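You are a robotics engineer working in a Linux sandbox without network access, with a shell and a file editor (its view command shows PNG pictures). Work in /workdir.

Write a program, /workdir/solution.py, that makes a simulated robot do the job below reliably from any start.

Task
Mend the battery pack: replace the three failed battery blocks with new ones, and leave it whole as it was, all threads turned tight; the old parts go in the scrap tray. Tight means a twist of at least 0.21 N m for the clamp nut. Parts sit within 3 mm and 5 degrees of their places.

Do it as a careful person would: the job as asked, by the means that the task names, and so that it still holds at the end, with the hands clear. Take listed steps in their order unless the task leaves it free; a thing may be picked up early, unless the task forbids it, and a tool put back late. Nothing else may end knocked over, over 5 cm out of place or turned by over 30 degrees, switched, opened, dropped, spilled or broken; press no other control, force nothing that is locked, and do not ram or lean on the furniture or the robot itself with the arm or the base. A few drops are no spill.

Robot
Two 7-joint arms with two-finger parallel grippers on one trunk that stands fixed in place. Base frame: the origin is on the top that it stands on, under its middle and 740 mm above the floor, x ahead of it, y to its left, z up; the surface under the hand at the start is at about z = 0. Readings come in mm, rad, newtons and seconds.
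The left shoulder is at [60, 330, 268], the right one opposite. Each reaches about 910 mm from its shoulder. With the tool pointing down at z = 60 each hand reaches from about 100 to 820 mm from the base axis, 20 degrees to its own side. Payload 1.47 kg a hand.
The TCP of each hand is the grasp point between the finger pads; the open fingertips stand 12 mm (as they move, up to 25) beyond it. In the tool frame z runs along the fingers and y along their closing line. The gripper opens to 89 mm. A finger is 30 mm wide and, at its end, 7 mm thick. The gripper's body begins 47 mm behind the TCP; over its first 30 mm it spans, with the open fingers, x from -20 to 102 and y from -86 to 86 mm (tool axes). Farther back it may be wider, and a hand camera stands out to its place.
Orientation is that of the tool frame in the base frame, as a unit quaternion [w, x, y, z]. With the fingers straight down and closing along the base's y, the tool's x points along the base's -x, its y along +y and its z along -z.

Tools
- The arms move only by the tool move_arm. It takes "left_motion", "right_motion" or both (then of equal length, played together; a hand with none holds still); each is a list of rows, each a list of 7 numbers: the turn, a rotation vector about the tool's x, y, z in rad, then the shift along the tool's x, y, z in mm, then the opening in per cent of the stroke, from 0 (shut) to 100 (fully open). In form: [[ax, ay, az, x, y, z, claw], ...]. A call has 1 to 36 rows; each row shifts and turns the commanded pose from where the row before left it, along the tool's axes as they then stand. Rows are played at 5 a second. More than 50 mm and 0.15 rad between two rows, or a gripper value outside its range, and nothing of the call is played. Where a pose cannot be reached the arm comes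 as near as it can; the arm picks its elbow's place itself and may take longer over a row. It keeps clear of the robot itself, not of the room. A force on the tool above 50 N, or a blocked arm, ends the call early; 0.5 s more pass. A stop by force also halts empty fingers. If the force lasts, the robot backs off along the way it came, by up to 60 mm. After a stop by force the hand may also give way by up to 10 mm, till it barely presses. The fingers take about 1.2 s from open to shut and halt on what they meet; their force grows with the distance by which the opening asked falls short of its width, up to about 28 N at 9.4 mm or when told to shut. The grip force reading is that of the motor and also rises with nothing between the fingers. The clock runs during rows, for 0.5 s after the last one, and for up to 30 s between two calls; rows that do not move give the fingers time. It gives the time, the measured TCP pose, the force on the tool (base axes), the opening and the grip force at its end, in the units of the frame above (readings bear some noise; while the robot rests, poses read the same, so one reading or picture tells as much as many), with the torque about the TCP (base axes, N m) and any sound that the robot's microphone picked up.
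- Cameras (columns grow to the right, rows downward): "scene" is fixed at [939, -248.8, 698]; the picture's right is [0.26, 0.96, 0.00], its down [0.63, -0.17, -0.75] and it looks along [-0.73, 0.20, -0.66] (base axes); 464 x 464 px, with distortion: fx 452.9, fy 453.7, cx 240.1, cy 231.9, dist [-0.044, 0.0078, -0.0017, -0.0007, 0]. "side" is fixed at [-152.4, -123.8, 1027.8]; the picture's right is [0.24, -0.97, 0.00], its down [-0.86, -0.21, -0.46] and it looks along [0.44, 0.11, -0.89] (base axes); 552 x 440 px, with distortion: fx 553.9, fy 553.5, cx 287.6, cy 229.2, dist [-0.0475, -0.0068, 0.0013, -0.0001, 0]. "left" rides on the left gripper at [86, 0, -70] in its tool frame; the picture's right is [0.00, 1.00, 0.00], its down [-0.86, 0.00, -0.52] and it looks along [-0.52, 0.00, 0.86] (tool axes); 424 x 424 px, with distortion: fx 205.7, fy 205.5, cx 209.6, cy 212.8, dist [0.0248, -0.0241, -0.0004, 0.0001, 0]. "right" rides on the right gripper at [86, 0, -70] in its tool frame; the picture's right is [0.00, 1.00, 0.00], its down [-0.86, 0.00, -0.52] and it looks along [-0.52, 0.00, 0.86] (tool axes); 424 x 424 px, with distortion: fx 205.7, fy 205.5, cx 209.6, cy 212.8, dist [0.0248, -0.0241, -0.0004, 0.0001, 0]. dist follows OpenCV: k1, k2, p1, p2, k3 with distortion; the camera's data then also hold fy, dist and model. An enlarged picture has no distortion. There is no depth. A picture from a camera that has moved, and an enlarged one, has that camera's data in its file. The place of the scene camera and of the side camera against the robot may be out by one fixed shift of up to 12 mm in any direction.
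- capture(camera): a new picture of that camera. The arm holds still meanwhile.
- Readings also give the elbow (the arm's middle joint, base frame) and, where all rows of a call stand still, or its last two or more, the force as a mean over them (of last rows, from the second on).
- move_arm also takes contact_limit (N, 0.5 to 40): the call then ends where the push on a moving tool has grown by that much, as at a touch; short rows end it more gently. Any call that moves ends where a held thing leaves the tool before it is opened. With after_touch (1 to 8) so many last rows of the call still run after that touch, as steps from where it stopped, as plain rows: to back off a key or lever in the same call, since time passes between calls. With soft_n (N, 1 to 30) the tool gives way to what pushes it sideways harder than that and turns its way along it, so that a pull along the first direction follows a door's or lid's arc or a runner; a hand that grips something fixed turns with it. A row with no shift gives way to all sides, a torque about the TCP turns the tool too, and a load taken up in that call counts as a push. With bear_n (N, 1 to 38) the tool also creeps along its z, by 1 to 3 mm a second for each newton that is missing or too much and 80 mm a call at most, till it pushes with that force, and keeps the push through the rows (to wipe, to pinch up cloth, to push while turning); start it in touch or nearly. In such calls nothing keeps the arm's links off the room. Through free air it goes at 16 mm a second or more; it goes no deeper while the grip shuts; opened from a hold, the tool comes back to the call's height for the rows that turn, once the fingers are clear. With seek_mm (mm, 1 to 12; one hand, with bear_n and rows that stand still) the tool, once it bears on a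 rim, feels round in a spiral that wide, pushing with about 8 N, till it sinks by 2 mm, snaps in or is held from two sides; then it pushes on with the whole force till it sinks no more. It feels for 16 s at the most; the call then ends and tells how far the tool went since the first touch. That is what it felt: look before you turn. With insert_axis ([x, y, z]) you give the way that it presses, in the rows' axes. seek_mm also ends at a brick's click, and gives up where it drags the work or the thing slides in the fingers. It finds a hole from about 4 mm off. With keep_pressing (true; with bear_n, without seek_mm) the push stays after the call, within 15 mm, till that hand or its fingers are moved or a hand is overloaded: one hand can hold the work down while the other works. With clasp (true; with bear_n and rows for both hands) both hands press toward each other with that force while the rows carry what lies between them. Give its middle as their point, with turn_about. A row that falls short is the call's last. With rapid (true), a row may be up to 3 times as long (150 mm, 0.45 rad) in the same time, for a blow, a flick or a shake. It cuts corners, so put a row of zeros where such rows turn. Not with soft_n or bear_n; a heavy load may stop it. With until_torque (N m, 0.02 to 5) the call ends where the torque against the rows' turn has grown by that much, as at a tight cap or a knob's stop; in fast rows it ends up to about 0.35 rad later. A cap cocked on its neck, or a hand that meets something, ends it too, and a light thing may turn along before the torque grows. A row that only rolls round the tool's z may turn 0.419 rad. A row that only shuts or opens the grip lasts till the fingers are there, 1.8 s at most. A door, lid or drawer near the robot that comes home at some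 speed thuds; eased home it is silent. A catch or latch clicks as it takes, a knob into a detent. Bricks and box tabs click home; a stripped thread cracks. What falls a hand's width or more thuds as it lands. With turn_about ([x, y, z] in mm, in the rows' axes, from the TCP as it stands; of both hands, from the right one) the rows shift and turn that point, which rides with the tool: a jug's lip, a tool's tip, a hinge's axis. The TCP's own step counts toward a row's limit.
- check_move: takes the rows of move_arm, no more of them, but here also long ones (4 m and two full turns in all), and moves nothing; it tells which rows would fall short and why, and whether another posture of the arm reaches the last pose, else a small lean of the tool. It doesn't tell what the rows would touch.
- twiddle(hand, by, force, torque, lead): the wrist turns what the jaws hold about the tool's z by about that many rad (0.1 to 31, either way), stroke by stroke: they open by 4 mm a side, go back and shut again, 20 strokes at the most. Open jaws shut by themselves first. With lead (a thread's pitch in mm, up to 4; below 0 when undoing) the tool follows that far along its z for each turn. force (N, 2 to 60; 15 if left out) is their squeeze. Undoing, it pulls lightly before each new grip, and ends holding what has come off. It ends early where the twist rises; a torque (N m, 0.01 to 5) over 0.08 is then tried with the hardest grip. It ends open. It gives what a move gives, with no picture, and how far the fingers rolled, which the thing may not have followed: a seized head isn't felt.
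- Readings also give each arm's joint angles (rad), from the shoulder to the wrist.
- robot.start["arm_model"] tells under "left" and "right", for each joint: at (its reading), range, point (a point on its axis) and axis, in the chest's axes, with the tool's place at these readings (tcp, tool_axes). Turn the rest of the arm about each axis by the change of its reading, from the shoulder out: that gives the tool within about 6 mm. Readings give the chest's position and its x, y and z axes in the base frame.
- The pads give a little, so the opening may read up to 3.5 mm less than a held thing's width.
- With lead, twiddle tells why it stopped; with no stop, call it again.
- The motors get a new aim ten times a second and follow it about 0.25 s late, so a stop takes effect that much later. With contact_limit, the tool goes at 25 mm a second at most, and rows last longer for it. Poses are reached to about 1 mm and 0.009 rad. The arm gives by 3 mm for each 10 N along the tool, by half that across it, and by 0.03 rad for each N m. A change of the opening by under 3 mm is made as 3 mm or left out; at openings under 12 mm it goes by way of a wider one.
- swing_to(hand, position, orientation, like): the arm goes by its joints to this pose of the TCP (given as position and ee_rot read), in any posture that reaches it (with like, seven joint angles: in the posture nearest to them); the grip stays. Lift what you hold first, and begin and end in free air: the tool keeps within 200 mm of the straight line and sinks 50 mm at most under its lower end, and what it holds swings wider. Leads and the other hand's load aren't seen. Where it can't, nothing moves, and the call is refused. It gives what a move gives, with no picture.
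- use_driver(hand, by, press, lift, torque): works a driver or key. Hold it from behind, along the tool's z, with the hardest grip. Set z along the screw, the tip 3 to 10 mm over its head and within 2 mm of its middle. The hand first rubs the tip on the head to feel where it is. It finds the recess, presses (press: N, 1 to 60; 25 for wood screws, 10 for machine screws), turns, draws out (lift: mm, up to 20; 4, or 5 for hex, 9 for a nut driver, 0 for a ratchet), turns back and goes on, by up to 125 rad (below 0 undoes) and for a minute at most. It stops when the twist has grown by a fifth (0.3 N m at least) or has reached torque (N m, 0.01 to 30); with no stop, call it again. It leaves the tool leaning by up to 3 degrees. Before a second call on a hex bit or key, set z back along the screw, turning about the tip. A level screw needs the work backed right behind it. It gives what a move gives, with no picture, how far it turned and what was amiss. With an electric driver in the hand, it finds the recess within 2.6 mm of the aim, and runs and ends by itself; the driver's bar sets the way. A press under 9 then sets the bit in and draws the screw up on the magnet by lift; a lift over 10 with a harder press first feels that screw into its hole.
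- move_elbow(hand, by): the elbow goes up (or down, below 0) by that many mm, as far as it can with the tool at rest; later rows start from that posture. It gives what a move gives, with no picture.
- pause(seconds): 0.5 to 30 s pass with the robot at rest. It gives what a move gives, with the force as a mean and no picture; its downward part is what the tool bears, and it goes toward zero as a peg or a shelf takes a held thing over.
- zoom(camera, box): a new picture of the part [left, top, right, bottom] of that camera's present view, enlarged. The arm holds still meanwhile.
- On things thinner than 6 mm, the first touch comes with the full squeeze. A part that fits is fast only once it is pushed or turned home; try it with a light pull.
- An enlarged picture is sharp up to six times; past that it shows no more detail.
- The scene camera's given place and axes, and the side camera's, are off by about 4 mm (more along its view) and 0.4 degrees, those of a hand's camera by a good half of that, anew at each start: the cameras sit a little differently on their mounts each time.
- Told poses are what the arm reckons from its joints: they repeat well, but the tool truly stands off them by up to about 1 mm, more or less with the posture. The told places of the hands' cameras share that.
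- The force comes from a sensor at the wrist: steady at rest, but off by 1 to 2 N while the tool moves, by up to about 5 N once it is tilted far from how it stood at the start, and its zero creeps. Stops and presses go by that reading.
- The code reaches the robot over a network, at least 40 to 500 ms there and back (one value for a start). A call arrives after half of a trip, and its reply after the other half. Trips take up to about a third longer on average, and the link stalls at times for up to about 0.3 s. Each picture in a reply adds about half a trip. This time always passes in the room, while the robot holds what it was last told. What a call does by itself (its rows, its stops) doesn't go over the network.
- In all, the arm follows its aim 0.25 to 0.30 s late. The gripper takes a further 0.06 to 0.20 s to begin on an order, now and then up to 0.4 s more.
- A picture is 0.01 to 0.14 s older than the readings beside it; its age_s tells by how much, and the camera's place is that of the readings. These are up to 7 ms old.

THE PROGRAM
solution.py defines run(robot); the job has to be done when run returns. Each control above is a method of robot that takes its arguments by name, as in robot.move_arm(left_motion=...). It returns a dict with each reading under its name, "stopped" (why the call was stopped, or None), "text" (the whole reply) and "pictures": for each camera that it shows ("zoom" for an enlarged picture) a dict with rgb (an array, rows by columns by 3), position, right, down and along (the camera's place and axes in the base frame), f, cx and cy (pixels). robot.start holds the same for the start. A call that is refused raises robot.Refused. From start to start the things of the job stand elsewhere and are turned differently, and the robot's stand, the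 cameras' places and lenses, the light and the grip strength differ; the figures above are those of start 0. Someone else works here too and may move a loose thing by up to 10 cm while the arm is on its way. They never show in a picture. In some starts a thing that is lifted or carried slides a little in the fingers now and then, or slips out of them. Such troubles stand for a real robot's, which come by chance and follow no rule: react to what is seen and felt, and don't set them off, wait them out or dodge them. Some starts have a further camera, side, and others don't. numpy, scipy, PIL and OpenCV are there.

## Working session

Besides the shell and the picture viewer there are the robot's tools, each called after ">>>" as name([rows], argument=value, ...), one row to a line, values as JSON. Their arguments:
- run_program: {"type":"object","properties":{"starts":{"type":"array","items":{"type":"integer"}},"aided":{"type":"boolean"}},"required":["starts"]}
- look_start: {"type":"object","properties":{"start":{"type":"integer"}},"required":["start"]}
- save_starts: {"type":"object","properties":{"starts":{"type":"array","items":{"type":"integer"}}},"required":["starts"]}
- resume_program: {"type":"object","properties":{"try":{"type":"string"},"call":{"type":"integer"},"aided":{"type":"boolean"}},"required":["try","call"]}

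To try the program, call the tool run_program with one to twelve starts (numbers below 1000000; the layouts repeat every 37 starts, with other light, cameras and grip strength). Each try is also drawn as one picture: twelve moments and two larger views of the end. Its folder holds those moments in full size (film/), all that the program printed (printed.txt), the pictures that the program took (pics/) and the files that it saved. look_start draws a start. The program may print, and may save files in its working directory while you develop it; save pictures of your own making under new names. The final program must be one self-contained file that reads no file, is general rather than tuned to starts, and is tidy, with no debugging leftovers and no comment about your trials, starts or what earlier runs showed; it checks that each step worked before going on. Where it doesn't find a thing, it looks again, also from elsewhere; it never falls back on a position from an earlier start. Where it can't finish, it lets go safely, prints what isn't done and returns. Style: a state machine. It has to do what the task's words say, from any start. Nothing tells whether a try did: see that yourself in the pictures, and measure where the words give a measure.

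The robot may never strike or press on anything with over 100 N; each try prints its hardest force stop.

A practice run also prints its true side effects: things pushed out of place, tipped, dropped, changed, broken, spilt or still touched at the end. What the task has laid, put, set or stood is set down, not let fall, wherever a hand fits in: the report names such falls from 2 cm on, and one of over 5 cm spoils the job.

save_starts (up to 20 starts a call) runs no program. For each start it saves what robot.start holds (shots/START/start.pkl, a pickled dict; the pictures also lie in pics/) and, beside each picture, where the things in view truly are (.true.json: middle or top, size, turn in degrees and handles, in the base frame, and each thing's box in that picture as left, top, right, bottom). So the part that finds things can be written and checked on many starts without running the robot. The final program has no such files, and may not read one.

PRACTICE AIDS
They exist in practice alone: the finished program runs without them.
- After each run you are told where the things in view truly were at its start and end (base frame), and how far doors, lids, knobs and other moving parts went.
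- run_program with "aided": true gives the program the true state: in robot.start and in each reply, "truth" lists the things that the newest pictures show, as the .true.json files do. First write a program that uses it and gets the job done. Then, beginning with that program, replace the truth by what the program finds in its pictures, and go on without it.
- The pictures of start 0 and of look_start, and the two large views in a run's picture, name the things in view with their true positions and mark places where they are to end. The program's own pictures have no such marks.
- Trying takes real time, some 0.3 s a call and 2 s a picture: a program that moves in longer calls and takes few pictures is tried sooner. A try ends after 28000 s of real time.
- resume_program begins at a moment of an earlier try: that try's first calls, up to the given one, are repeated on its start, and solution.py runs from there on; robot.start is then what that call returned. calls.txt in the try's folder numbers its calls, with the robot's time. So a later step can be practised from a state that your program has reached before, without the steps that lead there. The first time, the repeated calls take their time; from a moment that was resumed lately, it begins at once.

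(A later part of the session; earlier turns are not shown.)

```bash
cd /workdir && cat src/c_vision.py src/d_arm.py
```

```text
# ---------------------------------------------------------------- seeing

# Mixes of R, G and B in which a material is brighter than what lies round it.
CHANNELS = {'red': (1, -1, 0), 'yellow': (0, 1, -1), 'green': (-0.5, 1, -0.5), 'white': (0, 0.3, 0.7),
            'orange': (1, 0, -1), 'brass': (1, 0, -0.4), 'hole': (-1, 0, 0), 'black': (1, -1.7, 0.7)}
FAR = 3000.0
LEVEL = np.array([1, 1, 0, 0, 0, 1])     # the freedoms of a thing that stands on the table


def materials(rgb):
    """How much each pixel looks like each material, from 0 to 1."""
    r, g, b = np.moveaxis(cv2.GaussianBlur(rgb, (0, 0), 0.6) + 4.0, -1, 0)
    warm, sunny, bright = (r - g) / (r + g), (g - b) / (g + b), (r + g + b) / 3
    leafy = (g - (r + b) / 2) / bright
    plain = ramp(leafy, 0.12, 0.07) * ramp(abs(warm), 0.16, 0.1) * ramp(abs(sunny), 0.16, 0.1)
    table = ramp(leafy, 0.06, 0.12) * ramp(leafy, 0.45, 0.33) * ramp(warm, -0.02, -0.06)
    daylight = np.median(np.r_[bright[(table > 0.5) & (bright > 45)], np.full(2000, 75)])
    shade = ramp(bright / daylight, 0.56, 0.42) * ramp(warm, 0.1, 0.04)    # dark sides take on the table's green
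    glare = ramp(np.minimum(r, g), 215, 240) * ramp(sunny, 0.0, 0.03)
    return {'red': ramp(warm, 0.1, 0.22) * ramp(sunny, 0.19, 0.11),
            'orange': ramp(warm, 0.11, 0.19) * ramp(sunny, 0.1, 0.17),
            'yellow': np.maximum(ramp(sunny, 0.1, 0.22) * ramp(warm, -0.09, -0.03) * ramp(warm, 0.26, 0.16), glare),
            'green': ramp(leafy, 0.3, 0.42) * ramp(warm, -0.05, -0.12),
            'table': table * (1 - shade),
            'plain': np.maximum(plain * ramp(bright, 165, 125), shade),
            'any': np.ones_like(plain),
            'white': plain * ramp(bright, 95, 125)}


class View:
    """A picture, freed of distortion, with its camera's place and the solids that hide parts of the scene in it."""

    def __init__(self, picture, mount=np.eye(4), cover=()):
        f, cx, cy = picture['f'], picture['cx'], picture['cy']
        self.lens = np.array([[f, 0, cx], [0, picture.get('fy', f), cy], [0, 0, 1.0]])
        rgb, bends = np.float32(picture['rgb']), np.array(picture.get('dist', [0.0] * 5), float)
        self.rgb = cv2.undistort(rgb, self.lens, bends)
        self.open = np.float32(cv2.undistort(np.ones(rgb.shape[:2], np.float32), self.lens, bends) > 0.99)
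        self.told = np.eye(4)
        self.told[:3, :3] = Rotation.from_matrix(np.c_[picture['right'], picture['down'], picture['along']]).as_matrix()
        self.told[:3, 3] = picture['position']
        self.camera = self.told @ mount
        self.depth = np.full(self.open.shape, FAR, np.float32)
        self.layers = {}
        for solid in cover:
            corners = self.project(solid)[0].clip(-5000, 5000).round().astype(np.int32)
            cv2.fillConvexPoly(self.open, cv2.convexHull(corners), 0)

    def project(self, points, camera=None):
        """Pixels of points in the base frame, and the mm that a pixel spans at each."""
        local = apply(inv(self.camera if camera is None else camera), points)
        depth = np.maximum(local[..., 2], 5.0)
        return self.lens[:2, 2] + self.lens.diagonal()[:2] * local[..., :2] / depth[..., None], depth / self.lens[0, 0]

    def layer(self, name):
        if name not in self.layers:
            self.layers[name] = cv2.GaussianBlur(self.rgb @ np.float32(CHANNELS[name]), (0, 0), 0.9)
        return self.layers[name]

    @cached_property
    def looks(self):
        return materials(self.rgb)

    @staticmethod
    def sample(image, pixels):
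        pixels = pixels.astype(np.float32)
        return cv2.remap(image, pixels[..., 0], pixels[..., 1], cv2.INTER_LINEAR, borderValue=0)

    def expect(self, things, table):
        """Takes in what is known to be there: things as (model, pose), and the table top's limits in x and y.

        That gives the depth of each pixel, and how well the known scene explains its colour.
        """
        (height, width), eye = self.open.shape, self.camera[:3, 3]
        rays = np.stack(np.broadcast_arrays(np.arange(0.5, width, 2), np.arange(0.5, height, 2)[:, None], 1), -1)
        rays = rays @ (self.camera[:3, :3] @ inv(self.lens)).T
        depth = eye[2] / np.maximum(-rays[..., 2], eye[2] / FAR)
        hits = eye[:2] + depth[..., None] * rays[..., :2]
        shown = np.where(((hits > table[0]) & (hits < table[1])).all(-1), 0, MATERIALS.index('any'))
        for model, T in things:
            pixels = (self.project(apply(T, model.corners))[0] / 2).clip(0, width).astype(int)
            window = tuple(slice(low, high + 2) for low, high in zip(pixels.min(0), pixels.max(0)))[::-1]
            near, material = model.cast(apply(inv(T), eye), rays[window] @ T[:3, :3])
            shown[window] = np.where(near < depth[window], material, shown[window])
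            depth[window] = np.minimum(near, depth[window])
        self.depth, shown = (cv2.resize(np.float32(image), (width, height), interpolation=cv2.INTER_NEAREST)
                             for image in (depth, shown))
        doubt = np.ones((2 * int(1 + 2 * self.lens[0, 0] / eye[2]) + 1,) * 2)
        self.known = np.max([cv2.dilate(np.uint8(shown == k), doubt) * self.looks[name]
                             for k, name in enumerate(MATERIALS)], 0)
        self.clear = self.depth * self.open * (shown != MATERIALS.index('any'))
        self.clear[[0, -1]] = self.clear[:, [0, -1]] = 0
        self.gains = np.stack([self.looks[name] - self.known for name in MATERIALS])
        return self


def mosaic(views, names, points):
    """The materials at a grid of points, as a mean over the views that show them, and where any does."""
    sums, total = {name: 0.0 for name in names}, 0.0
    for view in views:
        pixels, size = view.project(points)
        weight = view.sample(view.open, pixels) / np.float32(size) ** 2
        total = total + weight
        for name in names:
            sums[name] = sums[name] + weight * view.sample(view.looks[name], pixels)
    return {name: sums[name] / np.maximum(total, 1e-6) for name in names}, np.float32(total > 1e-3)


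def detect(views, model, centre, half, step, count=1):
    """The likeliest upright poses of a model in a window of the table, as (score, pose), best first."""
    reach = max(np.hypot(abs(x) + a / 2, abs(y) + b / 2) for _, x, y, a, b, _ in model.pattern)
    points = grid(centre, np.add(half, reach), step, model.face)
    maps, seen = mosaic(views, {p[0] for p in model.pattern}, points)
    offsets = grid((0, 0), (reach, reach), step, 0)
    best, best_yaw = np.full(seen.shape, -9.0), np.zeros(seen.shape)
    for yaw in np.arange(0, model.period, min(10.0, np.degrees(7 / reach))):
        local = offsets @ pose(yaw=yaw)[:3, :3]
        score = 0.0
        for name, x, y, a, b, weight in model.pattern:
            inside = np.float32(ramp(a / 2 - abs(local[..., 0] - x), -step / 2, step / 2)
                                * ramp(b / 2 - abs(local[..., 1] - y), -step / 2, step / 2))
            inside /= inside.sum()
            shown = cv2.filter2D(seen, -1, inside, borderType=cv2.BORDER_CONSTANT)
            found = cv2.filter2D(maps[name], -1, inside, borderType=cv2.BORDER_CONSTANT)
            score = score + weight * found / (0.3 + 0.7 * shown)
        best_yaw[score > best] = yaw
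        best = np.maximum(best, score)
    best[(abs(points[..., :2] - centre) > half).any(-1)] = -9.0
    hits = []
    for _ in range(count):
        at = np.unravel_index(best.argmax(), best.shape)
        T = pose(*points[at][:2], 0, best_yaw[at])
        hits.append((best[at], T))
        best[(abs(apply(inv(T), points)[..., :2]) < model.half[:2] * 1.6).all(-1)] = -9.0
    return hits


def find_edges(view, camera, model, T, span):
    """Looks for the outline of each mark within span mm of where the pose T puts it.

    Gives a row for each point of it in view: the model's point, the pixel found, the normal in mm a pixel,
    the weight (0 where no edge shows) and the point's share of its mark.
    """
    found = []
    for channel, points in model.marks:
        pixels = view.project(apply(T, points), camera)[0]
        start = cv2.convexHull(pixels.astype(np.float32), returnPoints=False)[:, 0]
        start, end = (start, np.roll(start, -1)) if len(points) > 2 else np.array([[0], [1]])
        side = pixels[end] - pixels[start]
        length = np.linalg.norm(side, axis=1) + 1e-9
        number = int(np.clip(length.sum() / 3, 8, 80))
        due = np.sqrt(np.linalg.norm(points[end] - points[start], axis=1))   # short sides get more than their share
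        way = (np.arange(number) + 0.5) / number * due.sum()
        k = np.searchsorted(np.cumsum(due), way)
        share = 1 - (np.cumsum(due)[k] - way) / due[k]
        local = points[start[k]] + share[:, None] * (points[end[k]] - points[start[k]])
        at, size = view.project(apply(T, local), camera)
        normal = np.c_[side[k, 1], -side[k, 0]] / length[k, None]
        limit = np.maximum(span / size, 2.5)
        steps = np.linspace(-1, 1, 41) * limit[:, None]
        line = at[:, None] + steps[..., None] * normal[:, None]
        usable = view.sample(view.open, at[:, None] + np.array([[-3], [0], [3]]) * normal[:, None]).min(1) > 0.99
        usable &= view.sample(view.depth, at[None])[0] > size * view.lens[0, 0] - 6
        layer = view.layer(channel)
        fall = view.sample(layer, line - normal[:, None]) - view.sample(layer, line + normal[:, None])
        fall *= view.sample(view.open, line) > 0.99
        peak = (fall * (1 - 0.5 * np.linspace(-1, 1, 41) ** 2)).argmax(1)
        near = abs(steps - steps[np.arange(number), peak, None]) < np.maximum(2.0, limit / 19)[:, None]
        top = (fall * near).max(1)
        mass = near * np.maximum(fall - 0.6 * top[:, None], 0) + 1e-9
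        shift = (mass * steps).sum(1) / mass.sum(1)
        good = (top > 7) & (peak > 0) & (peak < 40)
        weight = good * np.sqrt(8 / number) * ramp(top, 0, 25) / (0.15 + 0.3 * size)
        found.append(np.c_[local, at + shift[:, None] * normal, normal * size[:, None], weight,
                           np.full(number, 1 / number)][usable])
    return np.vstack(found)


def fit(views, model, T, spread, spans=(6, 3, 1.5, 1), mount_spread=()):
    """Fits a pose to the outlines in the views; spread is how far each of its six freedoms may be off.

    With mount_spread the error in the camera's mount is fitted too. Gives the pose, the mount's correction and
    a quality: the share of the outline that was found where they put it, in the direction where it is least.
    """
    spread = np.r_[spread, mount_spread]
    x, unit, pivot = np.zeros(len(spread)), np.eye(len(spread)), pose(z=model.face)

    def unpack(x):
        values = np.r_[x * spread, np.zeros(6)]
        return T @ pivot @ twist(values[:6]) @ inv(pivot), twist(values[6:12])

    def misses(x):
        thing, mount = unpack(x)
        pixels = np.vstack([view.project(apply(thing, e[:, :3]), view.camera @ mount)[0]
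                            for view, e in zip(views, edges)])
        return ((pixels - every[:, 3:5]) * every[:, 5:7]).sum(1)

    for span in spans:
        thing, mount = unpack(x)
        edges = [find_edges(view, view.camera @ mount, model, thing, span) for view in views]
        every = np.vstack(edges)
        miss = misses(x)
        slope = np.stack([(misses(x + 0.01 * e) - miss) / 0.01 for e in unit], 1)
        step = np.zeros(len(x))
        for soft in np.geomspace(span, span / 4, 10):
            weight = every[:, 7] ** 2 / (1 + ((miss + slope @ step) / soft) ** 2) ** 2
            step = -np.linalg.solve(slope.T * weight @ slope + unit, slope.T * weight @ miss + x)
        x = x + step
    size = np.linalg.norm(every[:, 5:7], axis=1)
    normal = every[:, 5:7] / size[:, None]
    agree = (every[:, 7] > 0) & (abs(misses(x)) < 0.5 + 0.6 * size)
    shown, found = (normal.T * weight @ normal for weight in (every[:, 8], every[:, 8] * agree))
    return (*unpack(x), np.linalg.eigvals(np.linalg.solve(shown + 0.03 * np.eye(2), found)).real.min())


def weigh(views, skin, poses, gains=True):
    """For each pose: the sum, over the pixels that the skin would cover, of how much better it explains them than
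    the known scene does (or without gains, of how well it does), and their number."""
    points = np.float32(np.c_[skin[:, :3], np.ones(len(skin))].T)
    planes = np.float32(np.c_[skin[:, 3:6], -(skin[:, :3] * skin[:, 3:6]).sum(1)].T)
    total, area, backward = 0.0, 0.0, inv(poses)
    for view in views:
        height, width = view.clear.shape
        u, v, depth = np.moveaxis(np.float32(view.lens @ inv(view.camera)[:3] @ poses) @ points, 1, 0)
        depth = np.maximum(depth, 20)
        at = np.int32(v / depth + 0.5).clip(0, height - 1) * width + np.int32(u / depth + 0.5).clip(0, width - 1)
        weight = np.maximum(np.float32(backward @ view.camera[:, 3]) @ planes, 0) / (depth * depth * depth)
        weight *= depth < view.clear.take(at) + 3
        gain = view.gains.take(at + np.int32(skin[:, 6]) * height * width)
        total = total + (weight * (gain if gains else gain + view.known.take(at))).sum(1)
        area = area + weight.sum(1)
    return total, area + 1e-9


def refine(views, model, poses, stages, level):
    """Improves poses by random trials, and gives them best first. Level ones only slide and turn on the table.

    Each stage is (poses kept, points of skin, rounds, step in mm).
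    """
    random, middle, brood = np.random.default_rng(1), pose(*model.centre), 8
    scale = np.r_[1, 1, 1, 80 / np.linalg.norm(model.half * (1 - np.eye(3)), axis=1)] * (LEVEL if level else 1)

    def score(trials):
        lowest = (trials[:, 2, :3] @ skin[:, :3].T).min(1) + trials[:, 2, 3]
        gain, area = weigh(views, skin, trials)
        return gain + 0.03 * area * np.minimum(lowest + 1, 0)

    for keep, count, rounds, step in stages:
        skin = model.skin[:count]
        scores = score(poses)
        best = np.argsort(-scores)[:keep]
        poses, scores = poses[best], scores[best]
        for _ in range(rounds):
            shape = len(poses), brood, 6
            moves = twist(step * scale * random.normal(size=shape) * random.choice((0, 0, 0.4, 1), shape))
            trials = poses[:, None] @ middle @ moves @ inv(middle)
            tried = score(trials.reshape(-1, 4, 4)).reshape(-1, brood)
            better = tried.max(1) > scores
            poses[better], scores[better] = trials[better, tried.argmax(1)[better]], tried.max(1)[better]
    return poses[np.argsort(-scores)]


def locate(views, model, places, level=False):
    """The pose in which a model, near some of the places, best explains what the known scene leaves unexplained."""
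    random = np.random.default_rng(2)
    votes, voters = np.zeros(len(places)), np.full(len(places), 0.7)
    for view in views:
        pixels, size = view.project(places)
        at = tuple(pixels.round().astype(int).clip(0, np.array(view.clear.shape[::-1]) - 1).T[::-1])
        seen = size * view.lens[0, 0] < view.clear[at]
        votes += seen * view.gains[np.unique(model.skin[:, 6]).astype(int)].max(0)[at]
        voters += seen
    likely = np.maximum(votes / voters, 0) ** 3 + 1e-9
    start, end = places[random.choice(len(places), (2, 6000), p=likely / likely.sum())]
    along = end - start + random.normal(size=start.shape)
    close = np.linalg.norm(along, axis=1, keepdims=True) < 2 * model.half.max()
    angles = np.c_[np.arctan2(along[:, 1], along[:, 0]), np.arctan2(-along[:, 2], np.hypot(along[:, 0], along[:, 1])),
                   random.integers(4, size=len(along)) * np.pi / 2]
    seeds = np.c_[start + close * along / 2, angles]
    if level:
        seeds[:, 2], angles = model.centre[2], angles * (1, 0, 0)
    seeds[:, 3:] = Rotation.from_euler('ZYX', angles).as_rotvec(degrees=True)
    poses = refine(views, model, twist(seeds) @ pose(*-model.centre), ((200, 120, 6, 14), (30, 300, 12, 6)), level)
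    flips = Rotation.create_group('C4' if level else 'O').as_rotvec(degrees=True)
    flips = pose(*model.centre) @ twist(np.c_[0 * flips, flips]) @ pose(*-model.centre)
    for count, stages in ((3, ((40, 600, 10, 4), (6, 1500, 12, 2))), (1, ((8, 3000, 10, 2), (3, None, 12, 0.8)))):
        poses = refine(views, model, (poses[:count, None] @ flips).reshape(-1, 4, 4), stages, level)
    return poses[0]


def likeness(views, model, T):
    """How well the pixels that a model would cover at a pose match it, and how much better than the known scene."""
    (match, area), (gain, _) = (weigh(views, model.skin, T[None], gains) for gains in (False, True))
    return (match / area)[0], (gain / area)[0]

# ---------------------------------------------------------------- moving

SLIDE = 14.0    # how far a part may have slid down in the fingers


class Trouble(Exception):
    """A step did not go as it should."""


class Slip(Trouble):
    """A part fell out of the fingers."""


class Blocked(Trouble):
    """An arm did not get to a pose."""


class Arm:
    """One arm with its gripper and camera. It keeps track of the commanded pose, since rows are relative to it."""

    STROKE = 88.8       # mm of opening at 100 per cent
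    WRIST = 145.0       # degrees that the last joint is turned either way when screwing

    def __init__(self, robot, side):
        self.robot, self.side, self.name = robot, side, f'{side} arm'
        self.sign = 1 if side == 'left' else -1
        self.readings = dict(robot.start)
        self.shoulder = np.array(robot.start['arm_model'][side]['point'][0][:2])
        self.lens = View(robot.start['pictures'][side])
        self.camera_on_tool = inv(self.pose) @ self.lens.told
        self.mount = np.eye(4)          # correction of the camera's told place
        self.pack = None                # the pack's pose as this arm reckons it
        self.parked = False
        self.barred = []                # poses that it did not get to
        self.popped = False             # a bus bar was heard to come off its pins
        self.aim, self.landings = self.pose, 0
        self.opening = self.width
        self.grip = None                # the grip that it has on a part, or is about to take
        self.load, self.held = None, None   # the part in the fingers and its pose in the tool frame

    def read(self, name):
        return self.readings[f'{self.side}_{name}']

    @property
    def pose(self):
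        w, x, y, z = self.read('ee_rot')
        T = np.eye(4)
        T[:3, :3] = Rotation.from_quat([x, y, z, w]).as_matrix()
        T[:3, 3] = self.read('position')
        return T

    @property
    def width(self):
        return float(self.read('width'))

    @property
    def wrist(self):
        return np.degrees(self.read('joint angles')[6])

    @property
    def flipped(self):
        """Whether the upper arm has rolled round, which takes the shoulder to its stop."""
        return np.cos(self.read('joint angles')[2]) < 0

    def bearing(self, T):
        return np.degrees(np.arctan2(*(T[:2, 3] - self.shoulder)[::-1]))

    def span(self, T):
        """How far the wrist is out from the shoulder with the tool at T."""
        return np.linalg.norm(apply(T, WRIST_POINT)[:2] - self.shoulder)

    def winding(self, T):
        """How far the wrist is turned from its lower stop with the tool at T; it cannot pass 0 or 360."""
        return (self.sign * (heading(T) - self.bearing(T)) + 5) % 360 - 5

    def upright(self, x, y, z, winding):
        """The tool pointing down at a place, with the wrist wound so far."""
        return pose(x, y, z, self.bearing(pose(x, y)) + self.sign * winding) @ DOWN

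    def takes(self, T):
        """Whether a pose of the tool lies within the arm's range and the wrist's."""
        return within_lean(T) and 20 < self.winding(T) < 335 and 130 < self.span(T) < 700

    def hull(self):
        """Points on the hand and on what it holds, also where that may have slid to, in the tool frame."""
        points = gripper_points(round(max(self.width, self.opening)))
        if self.load is None:
            return points
        load = apply(self.held, self.load.model.skin[:200, :3])
        return np.r_[points, load, load + (0, 0, SLIDE - 4)]

    # -- paths

    def back(self, T, distance):
        """The tool's pose after backing off: straight up with a load, else along its pads."""
        return backed(T, distance) if self.load is None else raised(T, distance)

    def line(self, target, step=40.0, start=None):
        """Poses in a straight line to a target that is turned but little."""
        start = self.aim if start is None else start
        whole = untwist(inv(start) @ target)
        count = int(max(np.linalg.norm(whole[:3]) / step, np.linalg.norm(whole[3:]) / 8) + 0.999)
        return [start @ twist(whole * k / count) for k in range(1, count + 1)]

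    def sweep(self, start, end, turning):
        """Poses from start to end that keep off the shoulder and the wrist's stops.

        The hand turns during the stretch of the way given as turning.
        """
        share = np.linspace(0, 1, 401)[:, None]
        points = start[:3, 3] + share * (end[:3, 3] - start[:3, 3])
        offsets = points[:, :2] - self.shoulder
        radius = np.linalg.norm(offsets, axis=1, keepdims=True)
        least = np.minimum(radius[0] + share * (radius[-1] - radius[0]), 260)
        points[:, :2] = self.shoulder + offsets * np.maximum(least / radius, 1)
        w0, w1 = self.wrist + 180 + wrap(self.winding(start) - self.wrist - 180), self.winding(end)
        lean0, lean1 = (untwist(inv(pose(yaw=heading(T)) @ DOWN) @ T)[3:] for T in (start, end))
        turn = ramp(share, *turning)
        bearing = np.degrees(np.unwrap(np.arctan2(offsets[:, 1], offsets[:, 0])))[:, None]
        path = np.c_[points, bearing + self.sign * (w0 + turn * (w1 - w0)), lean0 + turn * (lean1 - lean0)]
        steps = np.diff(path, axis=0)
        effort = np.maximum(np.linalg.norm(steps[:, :3], axis=1) / 42, np.linalg.norm(steps[:, 3:], axis=1) / 8)
        effort = np.r_[0, np.cumsum(effort + 1e-9)]
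        marks = np.linspace(0, effort[-1], int(effort[-1]) + 2)[1:]
        return [pose(*p[:4]) @ DOWN @ twist([0, 0, 0, *p[4:]])
                for p in np.transpose([np.interp(marks, effort, column) for column in path.T])]

    def progress(self, poses):
        """The pose on a path that is nearest to the measured one: there a stop leaves the commanded pose."""
        nearest = []
        for a, b in zip(poses, poses[1:]):
            row, done = untwist(inv(a) @ b), untwist(inv(a) @ self.pose)
            part = row * np.clip(row @ done / (row @ row + 1e-9), -1, 1)
            nearest.append((np.linalg.norm(done - part), a @ twist(part)))
        return min(nearest, key=lambda pair: pair[0])[1]

    def rows(self, poses):
        """Rows through the poses. The arm takes them rounded, so each makes up for what the last left out."""
        claw, at, rows = min(100.0, 100 * self.opening / self.STROKE), self.aim, []
        for T in poses:
            step = untwist(inv(at) @ T)
            turn, shift = np.radians(step[3:]).round(4), step[:3].round(1)
            rows.append([*turn.tolist(), *shift.tolist(), float(claw)])
            at = at @ twist([*shift, *np.degrees(turn)])
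        return rows

    def reaches(self, poses):
        """Whether the arm can follow these poses from where it is."""
        if any(alike(T, barred, 40, 20) for T, barred in product(poses, self.barred)):
            return False
        stride = len(poses) // 36 + 1
        rows = self.rows(poses[(len(poses) - 1) % stride::stride])
        return 'fall short' not in self.robot.check_move(**{self.side + '_motion': rows})['text']

    # -- motions

    def play(self, poses, **options):
        """Moves through the poses. Tells whether a limit among the options ended the move early."""
        for first in range(0, len(poses), 36):
            chunk = poses[first:first + 36]
            reply = self.robot.move_arm(**{self.side + '_motion': self.rows(chunk)}, **options)
            self.readings, self.parked = reply, False
            self.popped |= self.heard('pop')
            short = 'out of reach' in reply['text'] or reply['stopped'] and not options
            if short:
                self.aim, self.landings = self.pose, 0
            else:
                self.aim = self.progress([self.aim] + chunk) if reply['stopped'] else chunk[-1]
            if self.load is not None and (self.width < 6 or 'left the tool' in reply['text']):
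                part = self.unload('astray')
                part.lost, part.fell, self.aim, self.landings = True, True, self.pose, 0
                raise Slip(f'the {part.name} slipped out of the fingers')
            if short:
                self.barred += [self.pose] if reply['stopped'] and 'leant' in reply['text'] else []
                raise Blocked(f'the {self.name} did not get there')
            if reply['stopped']:
                return True
        return False

    def fly(self, poses):
        """Moves through free air, where the measured pose tells how well the commanded one is known."""
        if poses is None:
            raise Trouble(f'there is no way for the {self.name}')
        if poses:
            self.play(poses)
            self.landings += 1
            error = untwist(inv(self.aim) @ self.pose)
            self.aim = self.aim @ twist(error / (1 if abs(error).max() > 2.5 else min(self.landings, 6)))

    def feel(self, target, limit, step=8.0):
        """Moves in a line until the push grows by limit N; tells whether it did."""
        return self.play(self.line(target, step), contact_limit=limit)

    def bear(self, poses, force):
        """Moves through the poses while it pushes along the tool with a force."""
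        self.play(poses, bear_n=force)
        self.aim, self.landings = self.pose, 0

    def lift_elbow(self):
        """Brings the elbow back up if it has drifted to the side."""
        if abs(np.sin(self.read('joint angles')[1:3]).prod()) > 0.2:
            self.readings = self.robot.move_elbow(hand=self.side, by=300)

    def unflip(self):
        """Swings into the plain posture for the present pose. The hand swings wide on the way."""
        x, y, z, w = Rotation.from_matrix(self.aim[:3, :3]).as_quat().tolist()
        like = np.radians([-self.sign * self.bearing(self.aim), -35, 0, 120, 0, 95, self.wrist])
        self.readings = self.robot.swing_to(hand=self.side, position=self.aim[:3, 3].tolist(),
                                            orientation=[w, x, y, z], like=like.tolist())
        self.aim, self.landings = self.pose, 0

    def hold(self, part, T):
        """Counts a part at the pose T as held. The fingers centre it and square it up."""
        off = untwist(inv(self.pose) @ T @ self.grip.pose)
        self.load, self.held = part, twist(off * (1, 0, 1, 0, 1, 0)) @ inv(self.grip.pose)
        part.place, part.fell = 'hand', False

    def unload(self, place):
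        part, self.load = self.load, None
        part.place, part.pose = place, self.pose @ self.held
        return part

    def heard(self, sound):
        return any(sound in line for line in self.readings['text'].splitlines() if 'heard' in line)

    def set_fingers(self, opening):
        self.opening = opening
        self.play([self.aim])

    def room(self, way):
        """Degrees that the wrist can still turn clockwise (way 1) or back (way -1), as seen from above."""
        return self.WRIST + self.sign * way * self.wrist

    def spin(self, start, axis, angle, lead=0.0, step=23.5, **options):
        """Turns clockwise from a pose about an upright axis, sinking by lead a turn.

        Gives the angle turned, and whether a limit ended the turn.
        """
        wrist, pivot = self.wrist, pose(*axis)
        poses = [pivot @ pose(z=-lead * a / 360, yaw=-a) @ inv(pivot) @ start
                 for a in np.linspace(0, angle, int(abs(angle) / step) + 2)]
        stopped = self.play(self.line(start, 5) + poses[1:], **options)
        rough = self.sign * (wrist - self.wrist)
        return rough + wrap(heading(start) - heading(self.pose) - rough), stopped

    # -- pictures

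    def look(self, focus=None, at_load=False):
        """A picture from the hand's camera, enlarged round the points of focus if there are any."""
        height, width = self.lens.open.shape
        side = width
        if focus is not None:
            pixels = self.lens.project(focus, self.pose @ self.camera_on_tool @ self.mount)[0]
            low, high = pixels.min(0).clip(0, width), pixels.max(0).clip(0, width)
            side = int(max((high - low).max() * 1.1 + 24, width / 5.5))
        if side < 0.85 * width:
            left, top = (int(v) for v in ((low + high - side) / 2).clip(0, (width - side, height - side)))
            picture = self.robot.zoom(camera=self.side, box=[left, top, left + side, top + side])['pictures']['zoom']
        else:
            picture = self.robot.capture(camera=self.side)['pictures'][self.side]
        cover = gripper_solids(self.width)
        if self.load is not None and not at_load:
            load = apply(self.held, self.load.model.corners * (1.03, 1.15, 1))
            cover.append(np.r_[load, load + (0, 0, SLIDE - 4)])
        return View(picture, self.mount, [apply(self.pose, solid) for solid in cover])
```

```bash
cd /workdir && cat src/e_bench.py src/f_hands.py
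```

```text
# ---------------------------------------------------------------- the bench

SAFE_HEIGHT = 80.0      # above whatever may stand on the table unseen


class Part:
    """A thing on the bench. Its place is 'pack', 'table', 'tray', 'hand' or, if it lies any other way, 'astray'."""

    def __init__(self, name, model, home=None):
        self.name, self.model = name, model
        self.place, self.pose = None if home is None else 'pack', None
        self.home = np.eye(4) if home is None else home     # where it belongs, in the pack's frame
        self.lost = True        # it has to be looked for
        self.arm = None         # the arm that takes it off the pack
        self.spot = None        # room on the table that is kept for it
        self.fast = True        # turned tight
        self.fell = False       # it came to lie where it does by slipping out of the fingers
        self.tries = 0          # to take it from there
        self.failures = []      # grips that did not work


def gap(points, things):
    """How far each point is from the nearest of some things, given as (model, pose); below 0 inside."""
    gaps = np.full(points.shape[:-1], 150.0)
    for model, T in things:
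        local = apply(inv(T), points)
        apart = outside(abs(local - model.centre) - model.half)
        near = apart < np.minimum(gaps, 20)
        apart[near] = model.gap(local[near])
        gaps = np.minimum(gaps, apart)
    return gaps


def clearance(tool, points, things):
    """The least gap that points on the tool have on its way in to a pose."""
    return gap(np.array([apply(backed(tool, way), points) for way in (0, 12, 30, 60, 110)]), things).min()


def best_opening(tool, width, things):
    """The opening that leaves the fingers most room round a part that is among the things, as (room, opening)."""
    openings = [round(width + extra, 1) for extra in (3.4, 6, 11, 20)]
    return max(((min(clearance(tool, gripper_points(opening), things), 9), opening) for opening in openings),
               key=lambda choice: choice[0])


class Bench:
    """What stands on the table, for keeping clear of it and for finding room and grips."""

    CELL = 5.0

    def __init__(self, parts, arms):
        self.parts = parts
        self.fixtures = [(COLUMN, pose(*at)) for at in ((0, 0), *(arm.shoulder for arm in arms))]
        self.floor = grid((350, 0), (350, 650), self.CELL, 0)
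        self.bare = np.zeros(self.floor.shape[:2])      # distance to anything that is not table top
        self.top = np.array([[0, -650], [700, 650]])    # limits of the table top

    def chart(self, views, pack):
        """Maps the table top and the leaflet that leans behind the pack. Beyond the top's sides there may be walls."""
        maps = mosaic(views, ('table', 'white'), self.floor)[0]
        table = cv2.blur(maps['table'], (3, 3)) > 0.5
        self.bare = self.CELL * distance_transform_edt(np.pad(table, 1))[1:-1, 1:-1]
        inner = self.floor[self.bare > 20, :2]
        self.top = np.array([inner.min(0) - 15, inner.max(0) + 15])
        self.fixtures += [(WALL, pose(350, side * (max(side * edge, 540) + 120 + WALL.half[1])))
                          for side, edge in zip((-1, 1), self.top[:, 1])]
        paper = self.floor[cv2.morphologyEx(np.uint8(maps['white'] > 0.5), cv2.MORPH_OPEN, np.ones((3, 7))) > 0]
        paper = paper[(paper[:, 0] > pack[0, 3] + 75) & (abs(paper[:, 1] - pack[1, 3]) < 400)]
        feet = []
        for yaw in range(-30, 31) if len(paper) else ():
            x, y, _ = apply(pose(yaw=-yaw), paper).T
            foot = y[x < x.min() + 10]
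            feet.append((len(foot), pose(yaw=yaw) @ pose(x.min(), (foot.min() + foot.max()) / 2, pitch=22)))
        if feet:
            self.fixtures.append((LEAFLET, max(feet, key=lambda foot: foot[0])[1] @ pose(LEAFLET.half[0], 0, -80)))

    def things(self, *skip):
        """The model and pose of all that is known, but for the parts and places to skip."""
        return self.fixtures + [(part.model, part.pose) for part in self.parts
                                if not part.lost and part not in skip and part.place not in (*skip, 'hand')]

    def contents(self, holder):
        """A part and, if it is the pack or the tray, all that is in it."""
        return [part for part in self.parts
                if part is holder or holder.model in (PACK, TRAY) and part.place == holder.place]

    def shift(self, holder, T):
        """Takes note that a part stands at T, with all that is in it."""
        move = T @ inv(holder.pose)
        for part in self.contents(holder):
            part.pose = move @ part.pose

    def grasps(self, part, T, arms, rank):
        """Ways to take a part that lies at T, the best first, as (arm, grip, opening); rank prices an arm and grip."""
        things = self.things(part) + [(part.model, T)]

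        def priced(grips):
            for (number, grip), arm in product(enumerate(grips), arms):
                tool = T @ grip.pose
                if tool[2, 2] < -0.5 and arm.takes(tool):
                    failed = sum(alike(grip.pose, other.pose, 12, 25) for other in part.failures)
                    cost = (rank(arm, grip) + grip.cost + 60 * failed + abs(arm.span(tool) - 420) / 30
                            + 15 * (1 + tool[2, 2]) + abs(arm.winding(tool) - arm.winding(arm.aim)) / 60)
                    yield cost, (grip.cost, number, arm.side), arm, grip, None

        queue = [(45, (), None, None, None), *priced(part.model.usual_grips)]
        heapify(queue)
        while queue:
            cost, key, arm, grip, opening = heappop(queue)
            if arm is None:
                for entry in priced(part.model.other_grips):
                    heappush(queue, (entry[0] + cost, *entry[1:]))
            elif opening is not None:
                yield arm, grip, opening
            else:
                tool = T @ grip.pose
                points = apply(tool, gripper_points(round(grip.width + 3.4, 1)))
                if points[:, 2].min() > 1.5 and gap(points, things).min() > -0.8:
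                    room, opening = best_opening(tool, grip.width, things)
                    low = apply(tool, gripper_points(opening))[:, 2].min()
                    if room > -0.8 and low > 1.5:
                        heappush(queue, (cost + 60 / (room + 1.2) + 10 / low, key, arm, grip, opening))

    def free_spots(self, arm, part, rest, grip, tray=None):
        """Poses in which an arm can lay a part on the bare table or in the tray, as (cost, pose), the best first."""
        things = self.things(part)
        kept = [(other.model, other.spot) for other in self.parts if other is not part and other.spot is not None]
        frame, floor, bare, others = np.eye(4), self.floor, self.bare, things + kept
        if tray:
            frame, floor = raised(tray.pose, TRAY_FLOOR), grid((0, 0), TRAY.half[:2], self.CELL, 0)
            bare, others = (TRAY.half - 4 - abs(floor))[..., :2].min(-1), self.things(part, tray)
        places = apply(frame, floor)
        room = np.float32(np.min([bare, *(gap(places + (0, 0, z), others) for z in (8, 45))], 0))
        x, y = np.moveaxis(places[..., :2] - arm.shoulder, -1, 0)
        radius, half = np.hypot(x, y), abs(apply(rest, part.model.corners)).max(0)[:2]
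        offsets, spots = grid((0, 0), (half.max() + 10,) * 2, self.CELL, 0), {}
        leaning = 1 + (rest @ grip)[2, 2]
        for yaw in range(0, 360, 90 if tray else 15):
            margin = cv2.erode(room, np.uint8((abs(offsets @ pose(yaw=yaw)[:3, :3])[..., :2] <= half + 1).all(-1)))
            winding = arm.sign * (heading(frame @ pose(yaw=yaw) @ rest @ grip) - np.degrees(np.arctan2(y, x))) % 360
            cost = (np.linalg.norm(places - part.pose[:3, 3], axis=-1) / 20 + abs(radius - 410) * (0.05 + leaning)
                    + abs(winding - arm.winding(part.pose @ grip)) / 30
                    - (np.linalg.norm(floor, axis=-1) / 2 if tray else np.minimum(margin, 50)))
            usable = (margin > 12) & (radius > (160 if tray else 235)) & (radius < 600) & (abs(winding - 180) < 140)
            for i, j in sorted(np.argwhere(usable), key=lambda at: -cost[at[0], at[1]]):
                spots[yaw, i // 12, j // 12] = cost[i, j], *floor[i, j], yaw
        hand = gripper_points(round(part.model.width + 11))
        hull = np.r_[hand, apply(inv(grip), part.model.skin[:200, :3])]
        for cost, *spot in sorted(spots.values()):
            T = frame @ pose(*spot) @ rest
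            if clearance(T @ grip, hull, others) > 10 and (not tray or clearance(T @ grip, hand, things) > 1):
                yield cost, T

    def hover(self, arm, T):
        """The nearest pose back from T at which the hand can move sideways."""
        ways, hull = np.arange(0, 200, 6.0), arm.hull()
        points = np.array([apply(arm.back(T, way), hull) for way in ways])
        gaps = gap(points, self.things()).min(1)
        blocked = (gaps < min(12, gaps[-1] - 1)) | (points[..., 2].min(1) < SAFE_HEIGHT)
        return arm.back(T, ways[blocked].max(initial=-6) + 6)

    def route(self, arm, target):
        """Poses to a target in free air: up as far as needed, across, and down. None if there is no way."""
        hull, things, ends = arm.hull(), self.things(), (arm.aim, target)
        margin = min(8, *(gap(apply(T, hull), things).min() - 1 for T in ends))
        lowest = max(max(T[2, 3], SAFE_HEIGHT + T[2, 3] - apply(T, hull)[:, 2].min()) for T in ends)
        for height, turning in product(np.arange(lowest, lowest + 330, 20), ((0, 1), (0, 0.4), (0.6, 1))):
            start, end = (raised(T, height - T[2, 3]) for T in ends)
            way = arm.sweep(start, end, turning)
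            points = np.array([apply(T, hull) for T in way])
            if points[..., 2].min() > SAFE_HEIGHT - 8 and gap(points, things).min() > margin:
                return arm.line(start) + way + arm.line(target, start=end)
        return None


# ---------------------------------------------------------------- handling

# How far each freedom of a pose may be off before a fit: x, y, z, roll, pitch, yaw.
STANDING, END_SEEN = (5, 5, 0.01, 0.01, 0.01, 4), (0.1, 5, 0.7, 0.01, 0.01, 2)
LYING, IN_HAND, MOUNT = (3, 3, 3, 3, 3, 3), (0.2, 0.5, 4, 0.1, 0.1, 0.5), (3, 3, 4, 0.3, 0.3, 0.3)
GOOD_FIT = 0.45
SNUG, ENOUGH, TIGHT = 0.15, 0.27, 0.36      # twists, in N m
# Shifts of a part along and across itself, and of its ends in a turn, that are tried when it does not go in.
NUDGES = ((0, 0, 0), (1.1, 0, 0), (-1.1, 0, 0), (0, 1.1, 0), (0, -1.1, 0), (0, 0, 1), (0, 0, -1),
          *product((1.1, -1.1), (1.1, -1.1), (0,)), (2.3, 0, 0), (-2.3, 0, 0))


class Hands:
    """The skills that the steps of the job are made of. One arm works at a time; the other is parked."""

    def __init__(self, robot, pack, parts):
        self.pack = pack
        self.arms = [Arm(robot, side) for side in ('left', 'right')]
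        self.bench = Bench(parts, self.arms)

    # -- getting about

    def rest(self):
        """Takes the working arm to its own side, and back into the plain posture."""
        arm = self.arm
        arm.fly(self.bench.route(arm, arm.upright(330, arm.sign * 500, 380, np.clip(arm.winding(arm.aim), 60, 300))))
        if arm.flipped:
            arm.unflip()
        arm.lift_elbow()

    def route(self, target):
        """Poses to a target in free air, once the working arm is in a posture to set out from."""
        self.arm.lift_elbow()
        if self.arm.flipped:
            self.rest()
        return self.bench.route(self.arm, target)

    def travel(self, target):
        self.arm.fly(self.route(target))

    def approach(self, T):
        self.travel(self.bench.hover(self.arm, T))

    def rise(self):
        self.arm.fly(self.arm.line(self.bench.hover(self.arm, self.arm.aim), 12))

    def park(self, arm):
        if not arm.parked:
            self.arm = arm
            arm.lift_elbow()
            self.rest()
            arm.parked = True

    def use(self, arm):
        self.park(self.arms[arm is self.arms[0]])
        self.arm = arm
        if arm.pack is not None:
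            self.bench.shift(self.pack, arm.pack)

    def nearest(self, T):
        return min(self.arms, key=lambda arm: arm.span(T))

    def can_go(self, T):
        """Whether the working arm gets to a pose, coming from above."""
        above = self.bench.hover(self.arm, T)
        route = self.route(above)
        return route is not None and self.arm.reaches(route + self.arm.line(T, 20, above))

    def first_reachable(self, choices):
        """The first of some (arm, tool pose, opening, choice) that can be reached; that arm is then the working one."""
        missed = []
        for arm, tool, opening, choice in choices:
            if len(missed) > 24:
                break
            if not any(other is arm and alike(T, tool, 70, 14) for other, T in missed):
                self.use(arm)
                arm.opening = opening
                if self.can_go(tool):
                    return choice
                missed.append((arm, tool))
        return None

    def advance(self, target, slack, overshoot=0.0, rim=0.0):
        """Goes in to a pose from above, feeling its way; tells whether it came within slack mm of it.

        From the height of a rim on it goes slowly, and it pushes harder only once it is past that.
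        """
        arm = self.arm
        way = (arm.back(target, 1) - target)[:3, 3]
        above, end = arm.back(target, (arm.aim - target)[:3, 3] @ way), arm.back(target, -overshoot)
        if not alike(arm.aim, above, 0.15, 0.1):
            arm.fly(arm.line(above))
        slow = arm.back(target, rim + 3) if rim else end
        arm.play(arm.line(slow, 8) + arm.line(end, 1.8, slow), contact_limit=4)
        if slack <= (arm.pose - target)[:3, 3] @ way < (rim - 4 if rim else np.inf):
            arm.feel(end, 9, 2 if rim else 8)
        return (arm.pose - target)[:3, 3] @ way < slack

    # -- looking

    def look(self, focus, *skip):
        return self.arm.look(focus).expect(self.bench.things(*skip), self.bench.top)

    def orbit(self, centre, height, aside, focus, turn):
        """Views from all round a place, as far as the arm gets there."""
        arm, views = self.arm, []
        windings = np.array([30, 120, 210, 300]) + turn % 30
        for winding in windings[::-1 if arm.winding(arm.aim) > 180 else 1]:
            x, y = apply(arm.upright(*centre, 0, winding), (aside, 0, 0))[:2]
            offset = np.array([max(x, 210), y]) - arm.shoulder
            x, y = arm.shoulder + offset * np.clip(np.linalg.norm(offset), 270, 600) / np.linalg.norm(offset)
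            tool = self.bench.hover(arm, arm.upright(x, y, height, winding))
            if self.can_go(tool):
                self.travel(tool)
                views.append(self.look(focus))
        return views

    def sight(self, part, spread=STANDING, strict=False):
        """Looks at a part where it is thought to be; tells whether it is there. Unless strict, its colours will do.

        Its pose is put right if it stands a little off, but in the pack it has to be in its seat.
        """
        model, views = part.model, [self.look(apply(part.pose, part.model.corners * 1.1), part)]
        nearby = refine(views, model, np.array([part.pose] * 4), ((4, 600, 8, 8), (2, 2000, 8, 2)), True)[0]
        for T in (part.pose, nearby) if part.place != 'astray' else ():
            T, _, quality = fit(views, model, T, spread)
            if quality > GOOD_FIT:
                T = levelled(T, part.pose[2, 3])
                if part.place == 'pack':
                    part.lost = not alike(T, part.pose, 3, 360)
                elif not alike(T, part.pose, 1.2, 1):
                    self.bench.shift(part, T)
                return not part.lost
        here, there = (weigh(views, model.skin, T[None])[0][0] for T in (part.pose, nearby))
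        part.lost = strict or likeness(views, model, part.pose)[0] < 0.5 or here < 0.75 * there
        return not part.lost

    def see_load(self):
        """Sees how far a block has slid down in the fingers."""
        arm, model = self.arm, self.arm.load.model
        views = [arm.look(apply(arm.pose @ arm.held, model.corners), at_load=True)]
        T, _, quality = max((fit(views, model, arm.pose @ pose(z=slide) @ arm.held, IN_HAND, (4, 2, 1, 1))
                             for slide in (0, 4, 8, 12)), key=lambda result: result[2])
        if quality > GOOD_FIT:
            arm.held[2, 3] = (inv(arm.pose) @ T)[2, 3]

    def feel_load(self, seat, rim):
        """Lets a bar touch the posts of its seat beside its holes. That levels it and tells how far it has slid."""
        arm = self.arm
        tool = raised(seat, rim) @ pose(x=6.5) @ inv(arm.held)
        self.approach(tool)
        if not self.advance(tool, SLIDE, overshoot=4, rim=SLIDE) or (arm.pose - tool)[2, 3] < -2.5:
            raise Trouble(f'the {arm.load.name} does not meet its posts')
        arm.held = pose(z=(arm.pose - tool)[2, 3]) @ arm.held
        self.rise()

    # -- taking

    def close_in(self, part):
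        """Brings the open fingers round a part, looking on the way; tells whether it stayed where it was."""
        grip, length = self.arm.grip, part.model.half[0]
        long = length > 100 and part.place != 'astray' and grip.cost == 0
        self.approach(part.pose @ grip.pose @ pose(x=length - 90 if long else 0))   # with the near end in view
        if not self.sight(part):
            return False
        if long:
            self.approach(part.pose @ grip.pose)
        for way in (0,) if part.place == 'pack' or part.model.half[2] > 25 else (32, 0):
            if not self.advance(backed(part.pose @ grip.pose, way), 2.5):
                part.lost = part.place != 'pack'
                part.failures.append(grip)
                raise Trouble(f'the fingers do not get round the {part.name}')
            if part.place != 'pack' and not self.sight(part, END_SEEN if long else STANDING):
                self.rise()
                return False
        return True

    def reach_for(self, part, arms, rank):
        """Brings open fingers round a part. Where no grip fits, it is drawn into the open instead."""
        ways = self.bench.grasps(part, part.pose, arms, rank)
        grip = self.first_reachable((arm, part.pose @ grip.pose, opening, grip) for arm, grip, opening in ways)
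        if grip is None:
            self.drag(part)
            return False
        self.arm.grip = grip
        return self.close_in(part)

    def squeeze(self, part):
        arm = self.arm
        arm.set_fingers(0)
        if abs(arm.width - arm.grip.width) > (4 if arm.grip.cost == 0 else 7):
            part.lost = part.place != 'pack'
            part.failures.append(arm.grip)
            raise Trouble(f'the fingers did not close on the {part.name}')

    def pick(self, part, arms, rank):
        """Takes a part up; tells whether it has it. One that lies astray may be caught, so it is lifted gently."""
        part.tries += 1
        if not self.reach_for(part, arms, rank):
            return False
        arm, astray = self.arm, part.place == 'astray'
        self.squeeze(part)
        arm.hold(part, part.pose)
        before = arm.aim
        if astray and arm.feel(self.bench.hover(arm, before), 18):
            arm.feel(before, 10)
            self.let_go('astray')
            part.lost = True
            part.failures.append(arm.grip)
            raise Trouble(f'the {part.name} is caught')
        self.rise()
        part.tries, part.failures = 0, []
        return True

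    def drag(self, part):
        """Draws a part toward open room, with shut fingertips pressed on it."""
        if part.place == 'pack':
            raise Trouble(f'no hand gets to the {part.name}')
        things, skin, hand = self.bench.things(part), part.model.skin[:400], gripper_points(0)
        points, middle = apply(part.pose, skin[:, :3]), apply(part.pose, part.model.centre)
        tops = points[skin[:, 3:6] @ part.pose[2, :3] > 0.7 * np.linalg.norm(skin[:, 3:6], axis=1)]
        tops = tops[np.argsort(np.linalg.norm((tops - middle)[:, :2], axis=1) - tops[:, 2])[:60:4]]
        ways = ring(0, 0, 0, 50)
        rooms = gap(points + np.multiply.outer((0.1, 0.3, 0.6, 1), ways)[:, :, None], things).min(-1)
        worth = np.minimum(rooms, 30).sum(0) + 20 * np.minimum(rooms.min(0), 0) - np.hypot(*(middle + ways - (350, 0, 0)).T[:2]) / 20

        def choices():
            for way, top, yaw, arm in product(ways[np.argsort(-worth)[:3]], tops, range(0, 360, 30), self.arms):
                tool = pose(*top, yaw) @ pose(z=fingertip(0)) @ DOWN
                end = pose(*way) @ tool
                if all(arm.takes(T) and clearance(T, hand, things) > 1.5 for T in (tool, end)):
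                    yield arm, tool, 0, (tool, end)

        choice = self.first_reachable(choices())
        if choice is None:
            raise Trouble(f'no hand gets to the {part.name}')
        arm, (tool, end) = self.arm, choice
        self.approach(tool)
        part.lost = True
        if self.advance(tool, 6, overshoot=6):
            arm.bear(arm.line(raised(end, arm.aim[2, 3] - tool[2, 3]), 4), 7)
        self.rise()

    # -- placing

    def let_go(self, place, seat=None):
        """Opens the fingers as far as there is room. The part is taken to stand in a seat if one is given."""
        arm = self.arm
        part, tool = arm.unload(place), arm.aim
        if seat is not None:
            tool = pose(*(seat - part.pose)[:3, 3]) @ arm.pose
            part.pose = seat
        opening = best_opening(tool, arm.grip.width, self.bench.things())[1]
        sunk = 1.5 - apply(arm.aim, gripper_points(opening))[:, 2].min()
        arm.play(arm.line(raised(arm.aim, max(sunk, 0))))
        arm.set_fingers(opening)

    def bring_over(self, spots):
        """Carries the load over the first of the spots that the arm gets to, and gives that spot."""
        arm = self.arm
        spot = self.first_reachable((arm, spot @ inv(arm.held), 0, spot) for spot in spots)
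        if spot is None:
            raise Trouble(f'there is no room for the {arm.load.name}')
        self.approach(spot @ inv(arm.held))
        return spot

    def set_down(self, spot, place):
        """Lays the load on a spot that the hand is over. If it does not stand there as meant, it counts as lost."""
        arm, part = self.arm, self.arm.load
        if not self.advance(spot @ inv(arm.held), SLIDE, overshoot=6):
            self.bench.bare[np.linalg.norm(self.bench.floor - spot[:3, 3], axis=-1) < 40] = 0
            for other in self.bench.parts:
                near = other.place in ('table', 'tray', 'astray') and np.linalg.norm((other.pose - spot)[:2, 3]) < 250
                other.lost |= near
            raise Trouble(f'the {part.name} met something on its way down')
        self.let_go(*((place, levelled(arm.pose @ arm.held, spot[2, 3])) if arm.grip.cost == 0 else ('astray',)))
        self.rise()
        part.lost = part.place == 'astray' or not self.sight(part)

    def insert(self, goal, rim, slack, holds=lambda: True, prepare=lambda: None):
        """Brings the load down past a rim into its seat, trying round it until it goes in and holds."""
        arm = self.arm
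        for along, across, turn in NUDGES:
            seat = goal @ pose(along, across, 0, np.degrees(turn / arm.load.model.half[0]))
            self.approach(seat @ inv(arm.held))
            prepare()
            if self.advance(seat @ inv(arm.held), slack, 5, rim) and holds():
                return
            self.rise()
        raise Trouble(f'the {arm.load.name} does not go into its place')

    def snaps(self):
        """Presses the load down, harder and harder; tells whether it snapped home."""
        for force in (30, 38):
            self.arm.bear([self.arm.aim] * 6, force)
            if self.arm.heard('snap'):
                return True
        return False

    def probe(self, T):
        """How far above a pose the shut fingertips meet something."""
        tool = T @ pose(z=fingertip(0)) @ DOWN
        self.arm.set_fingers(0)
        self.approach(tool)
        self.advance(tool, 2, overshoot=4)
        height = (self.arm.pose - tool)[2, 3]
        self.rise()
        return height

    # -- threads

    def regrip(self, nut, way):
        """Takes a fresh grip on a nut, with the wrist wound back for a turn clockwise (way 1) or back (way -1)."""
        arm, axis = self.arm, nut.pose[:2, 3]
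        if arm.opening < NUT.width:
            arm.set_fingers(NUT.width + 9)
        arm.spin(pose(*axis, nut.pose[2, 3] + NUT.height, heading(arm.aim)) @ DOWN, axis, -way * max(arm.room(-way), 0))
        self.squeeze(nut)

    def turn(self, nut, angle, **options):
        """Turns the nut in the fingers clockwise; tells whether a limit among the options stopped it."""
        turned, stopped = self.arm.spin(self.arm.aim, nut.pose[:2, 3], angle, THREAD, **options)
        nut.pose = raised(nut.pose, -turned * THREAD / 360)
        return stopped

    def wring(self, nut, goal):
        """Turns a nut on in steps until it bears a twist at rest; gives the most that it bore."""
        arm, most = self.arm, 0.0
        for _ in range(140):
            if arm.opening > 0 or arm.room(1) < 0:
                self.regrip(nut, 1)
            self.turn(nut, 15 if most < 0.13 else 4)
            most = max(most, arm.read('ft_torque')[2])
            if most > goal:
                break
        nut.pose = levelled(nut.pose, NUT_SEAT if most > SNUG else max(nut.pose[2, 3], NUT_SEAT))
        return most

    def on_thread(self):
        """Tries the nut in the fingers with a light pull; if it comes off, it stays lifted."""
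        arm, before = self.arm, self.arm.aim
        if not arm.feel(raised(before, 6), 5, 1.5):
            return False
        arm.play([before])
        return True
```

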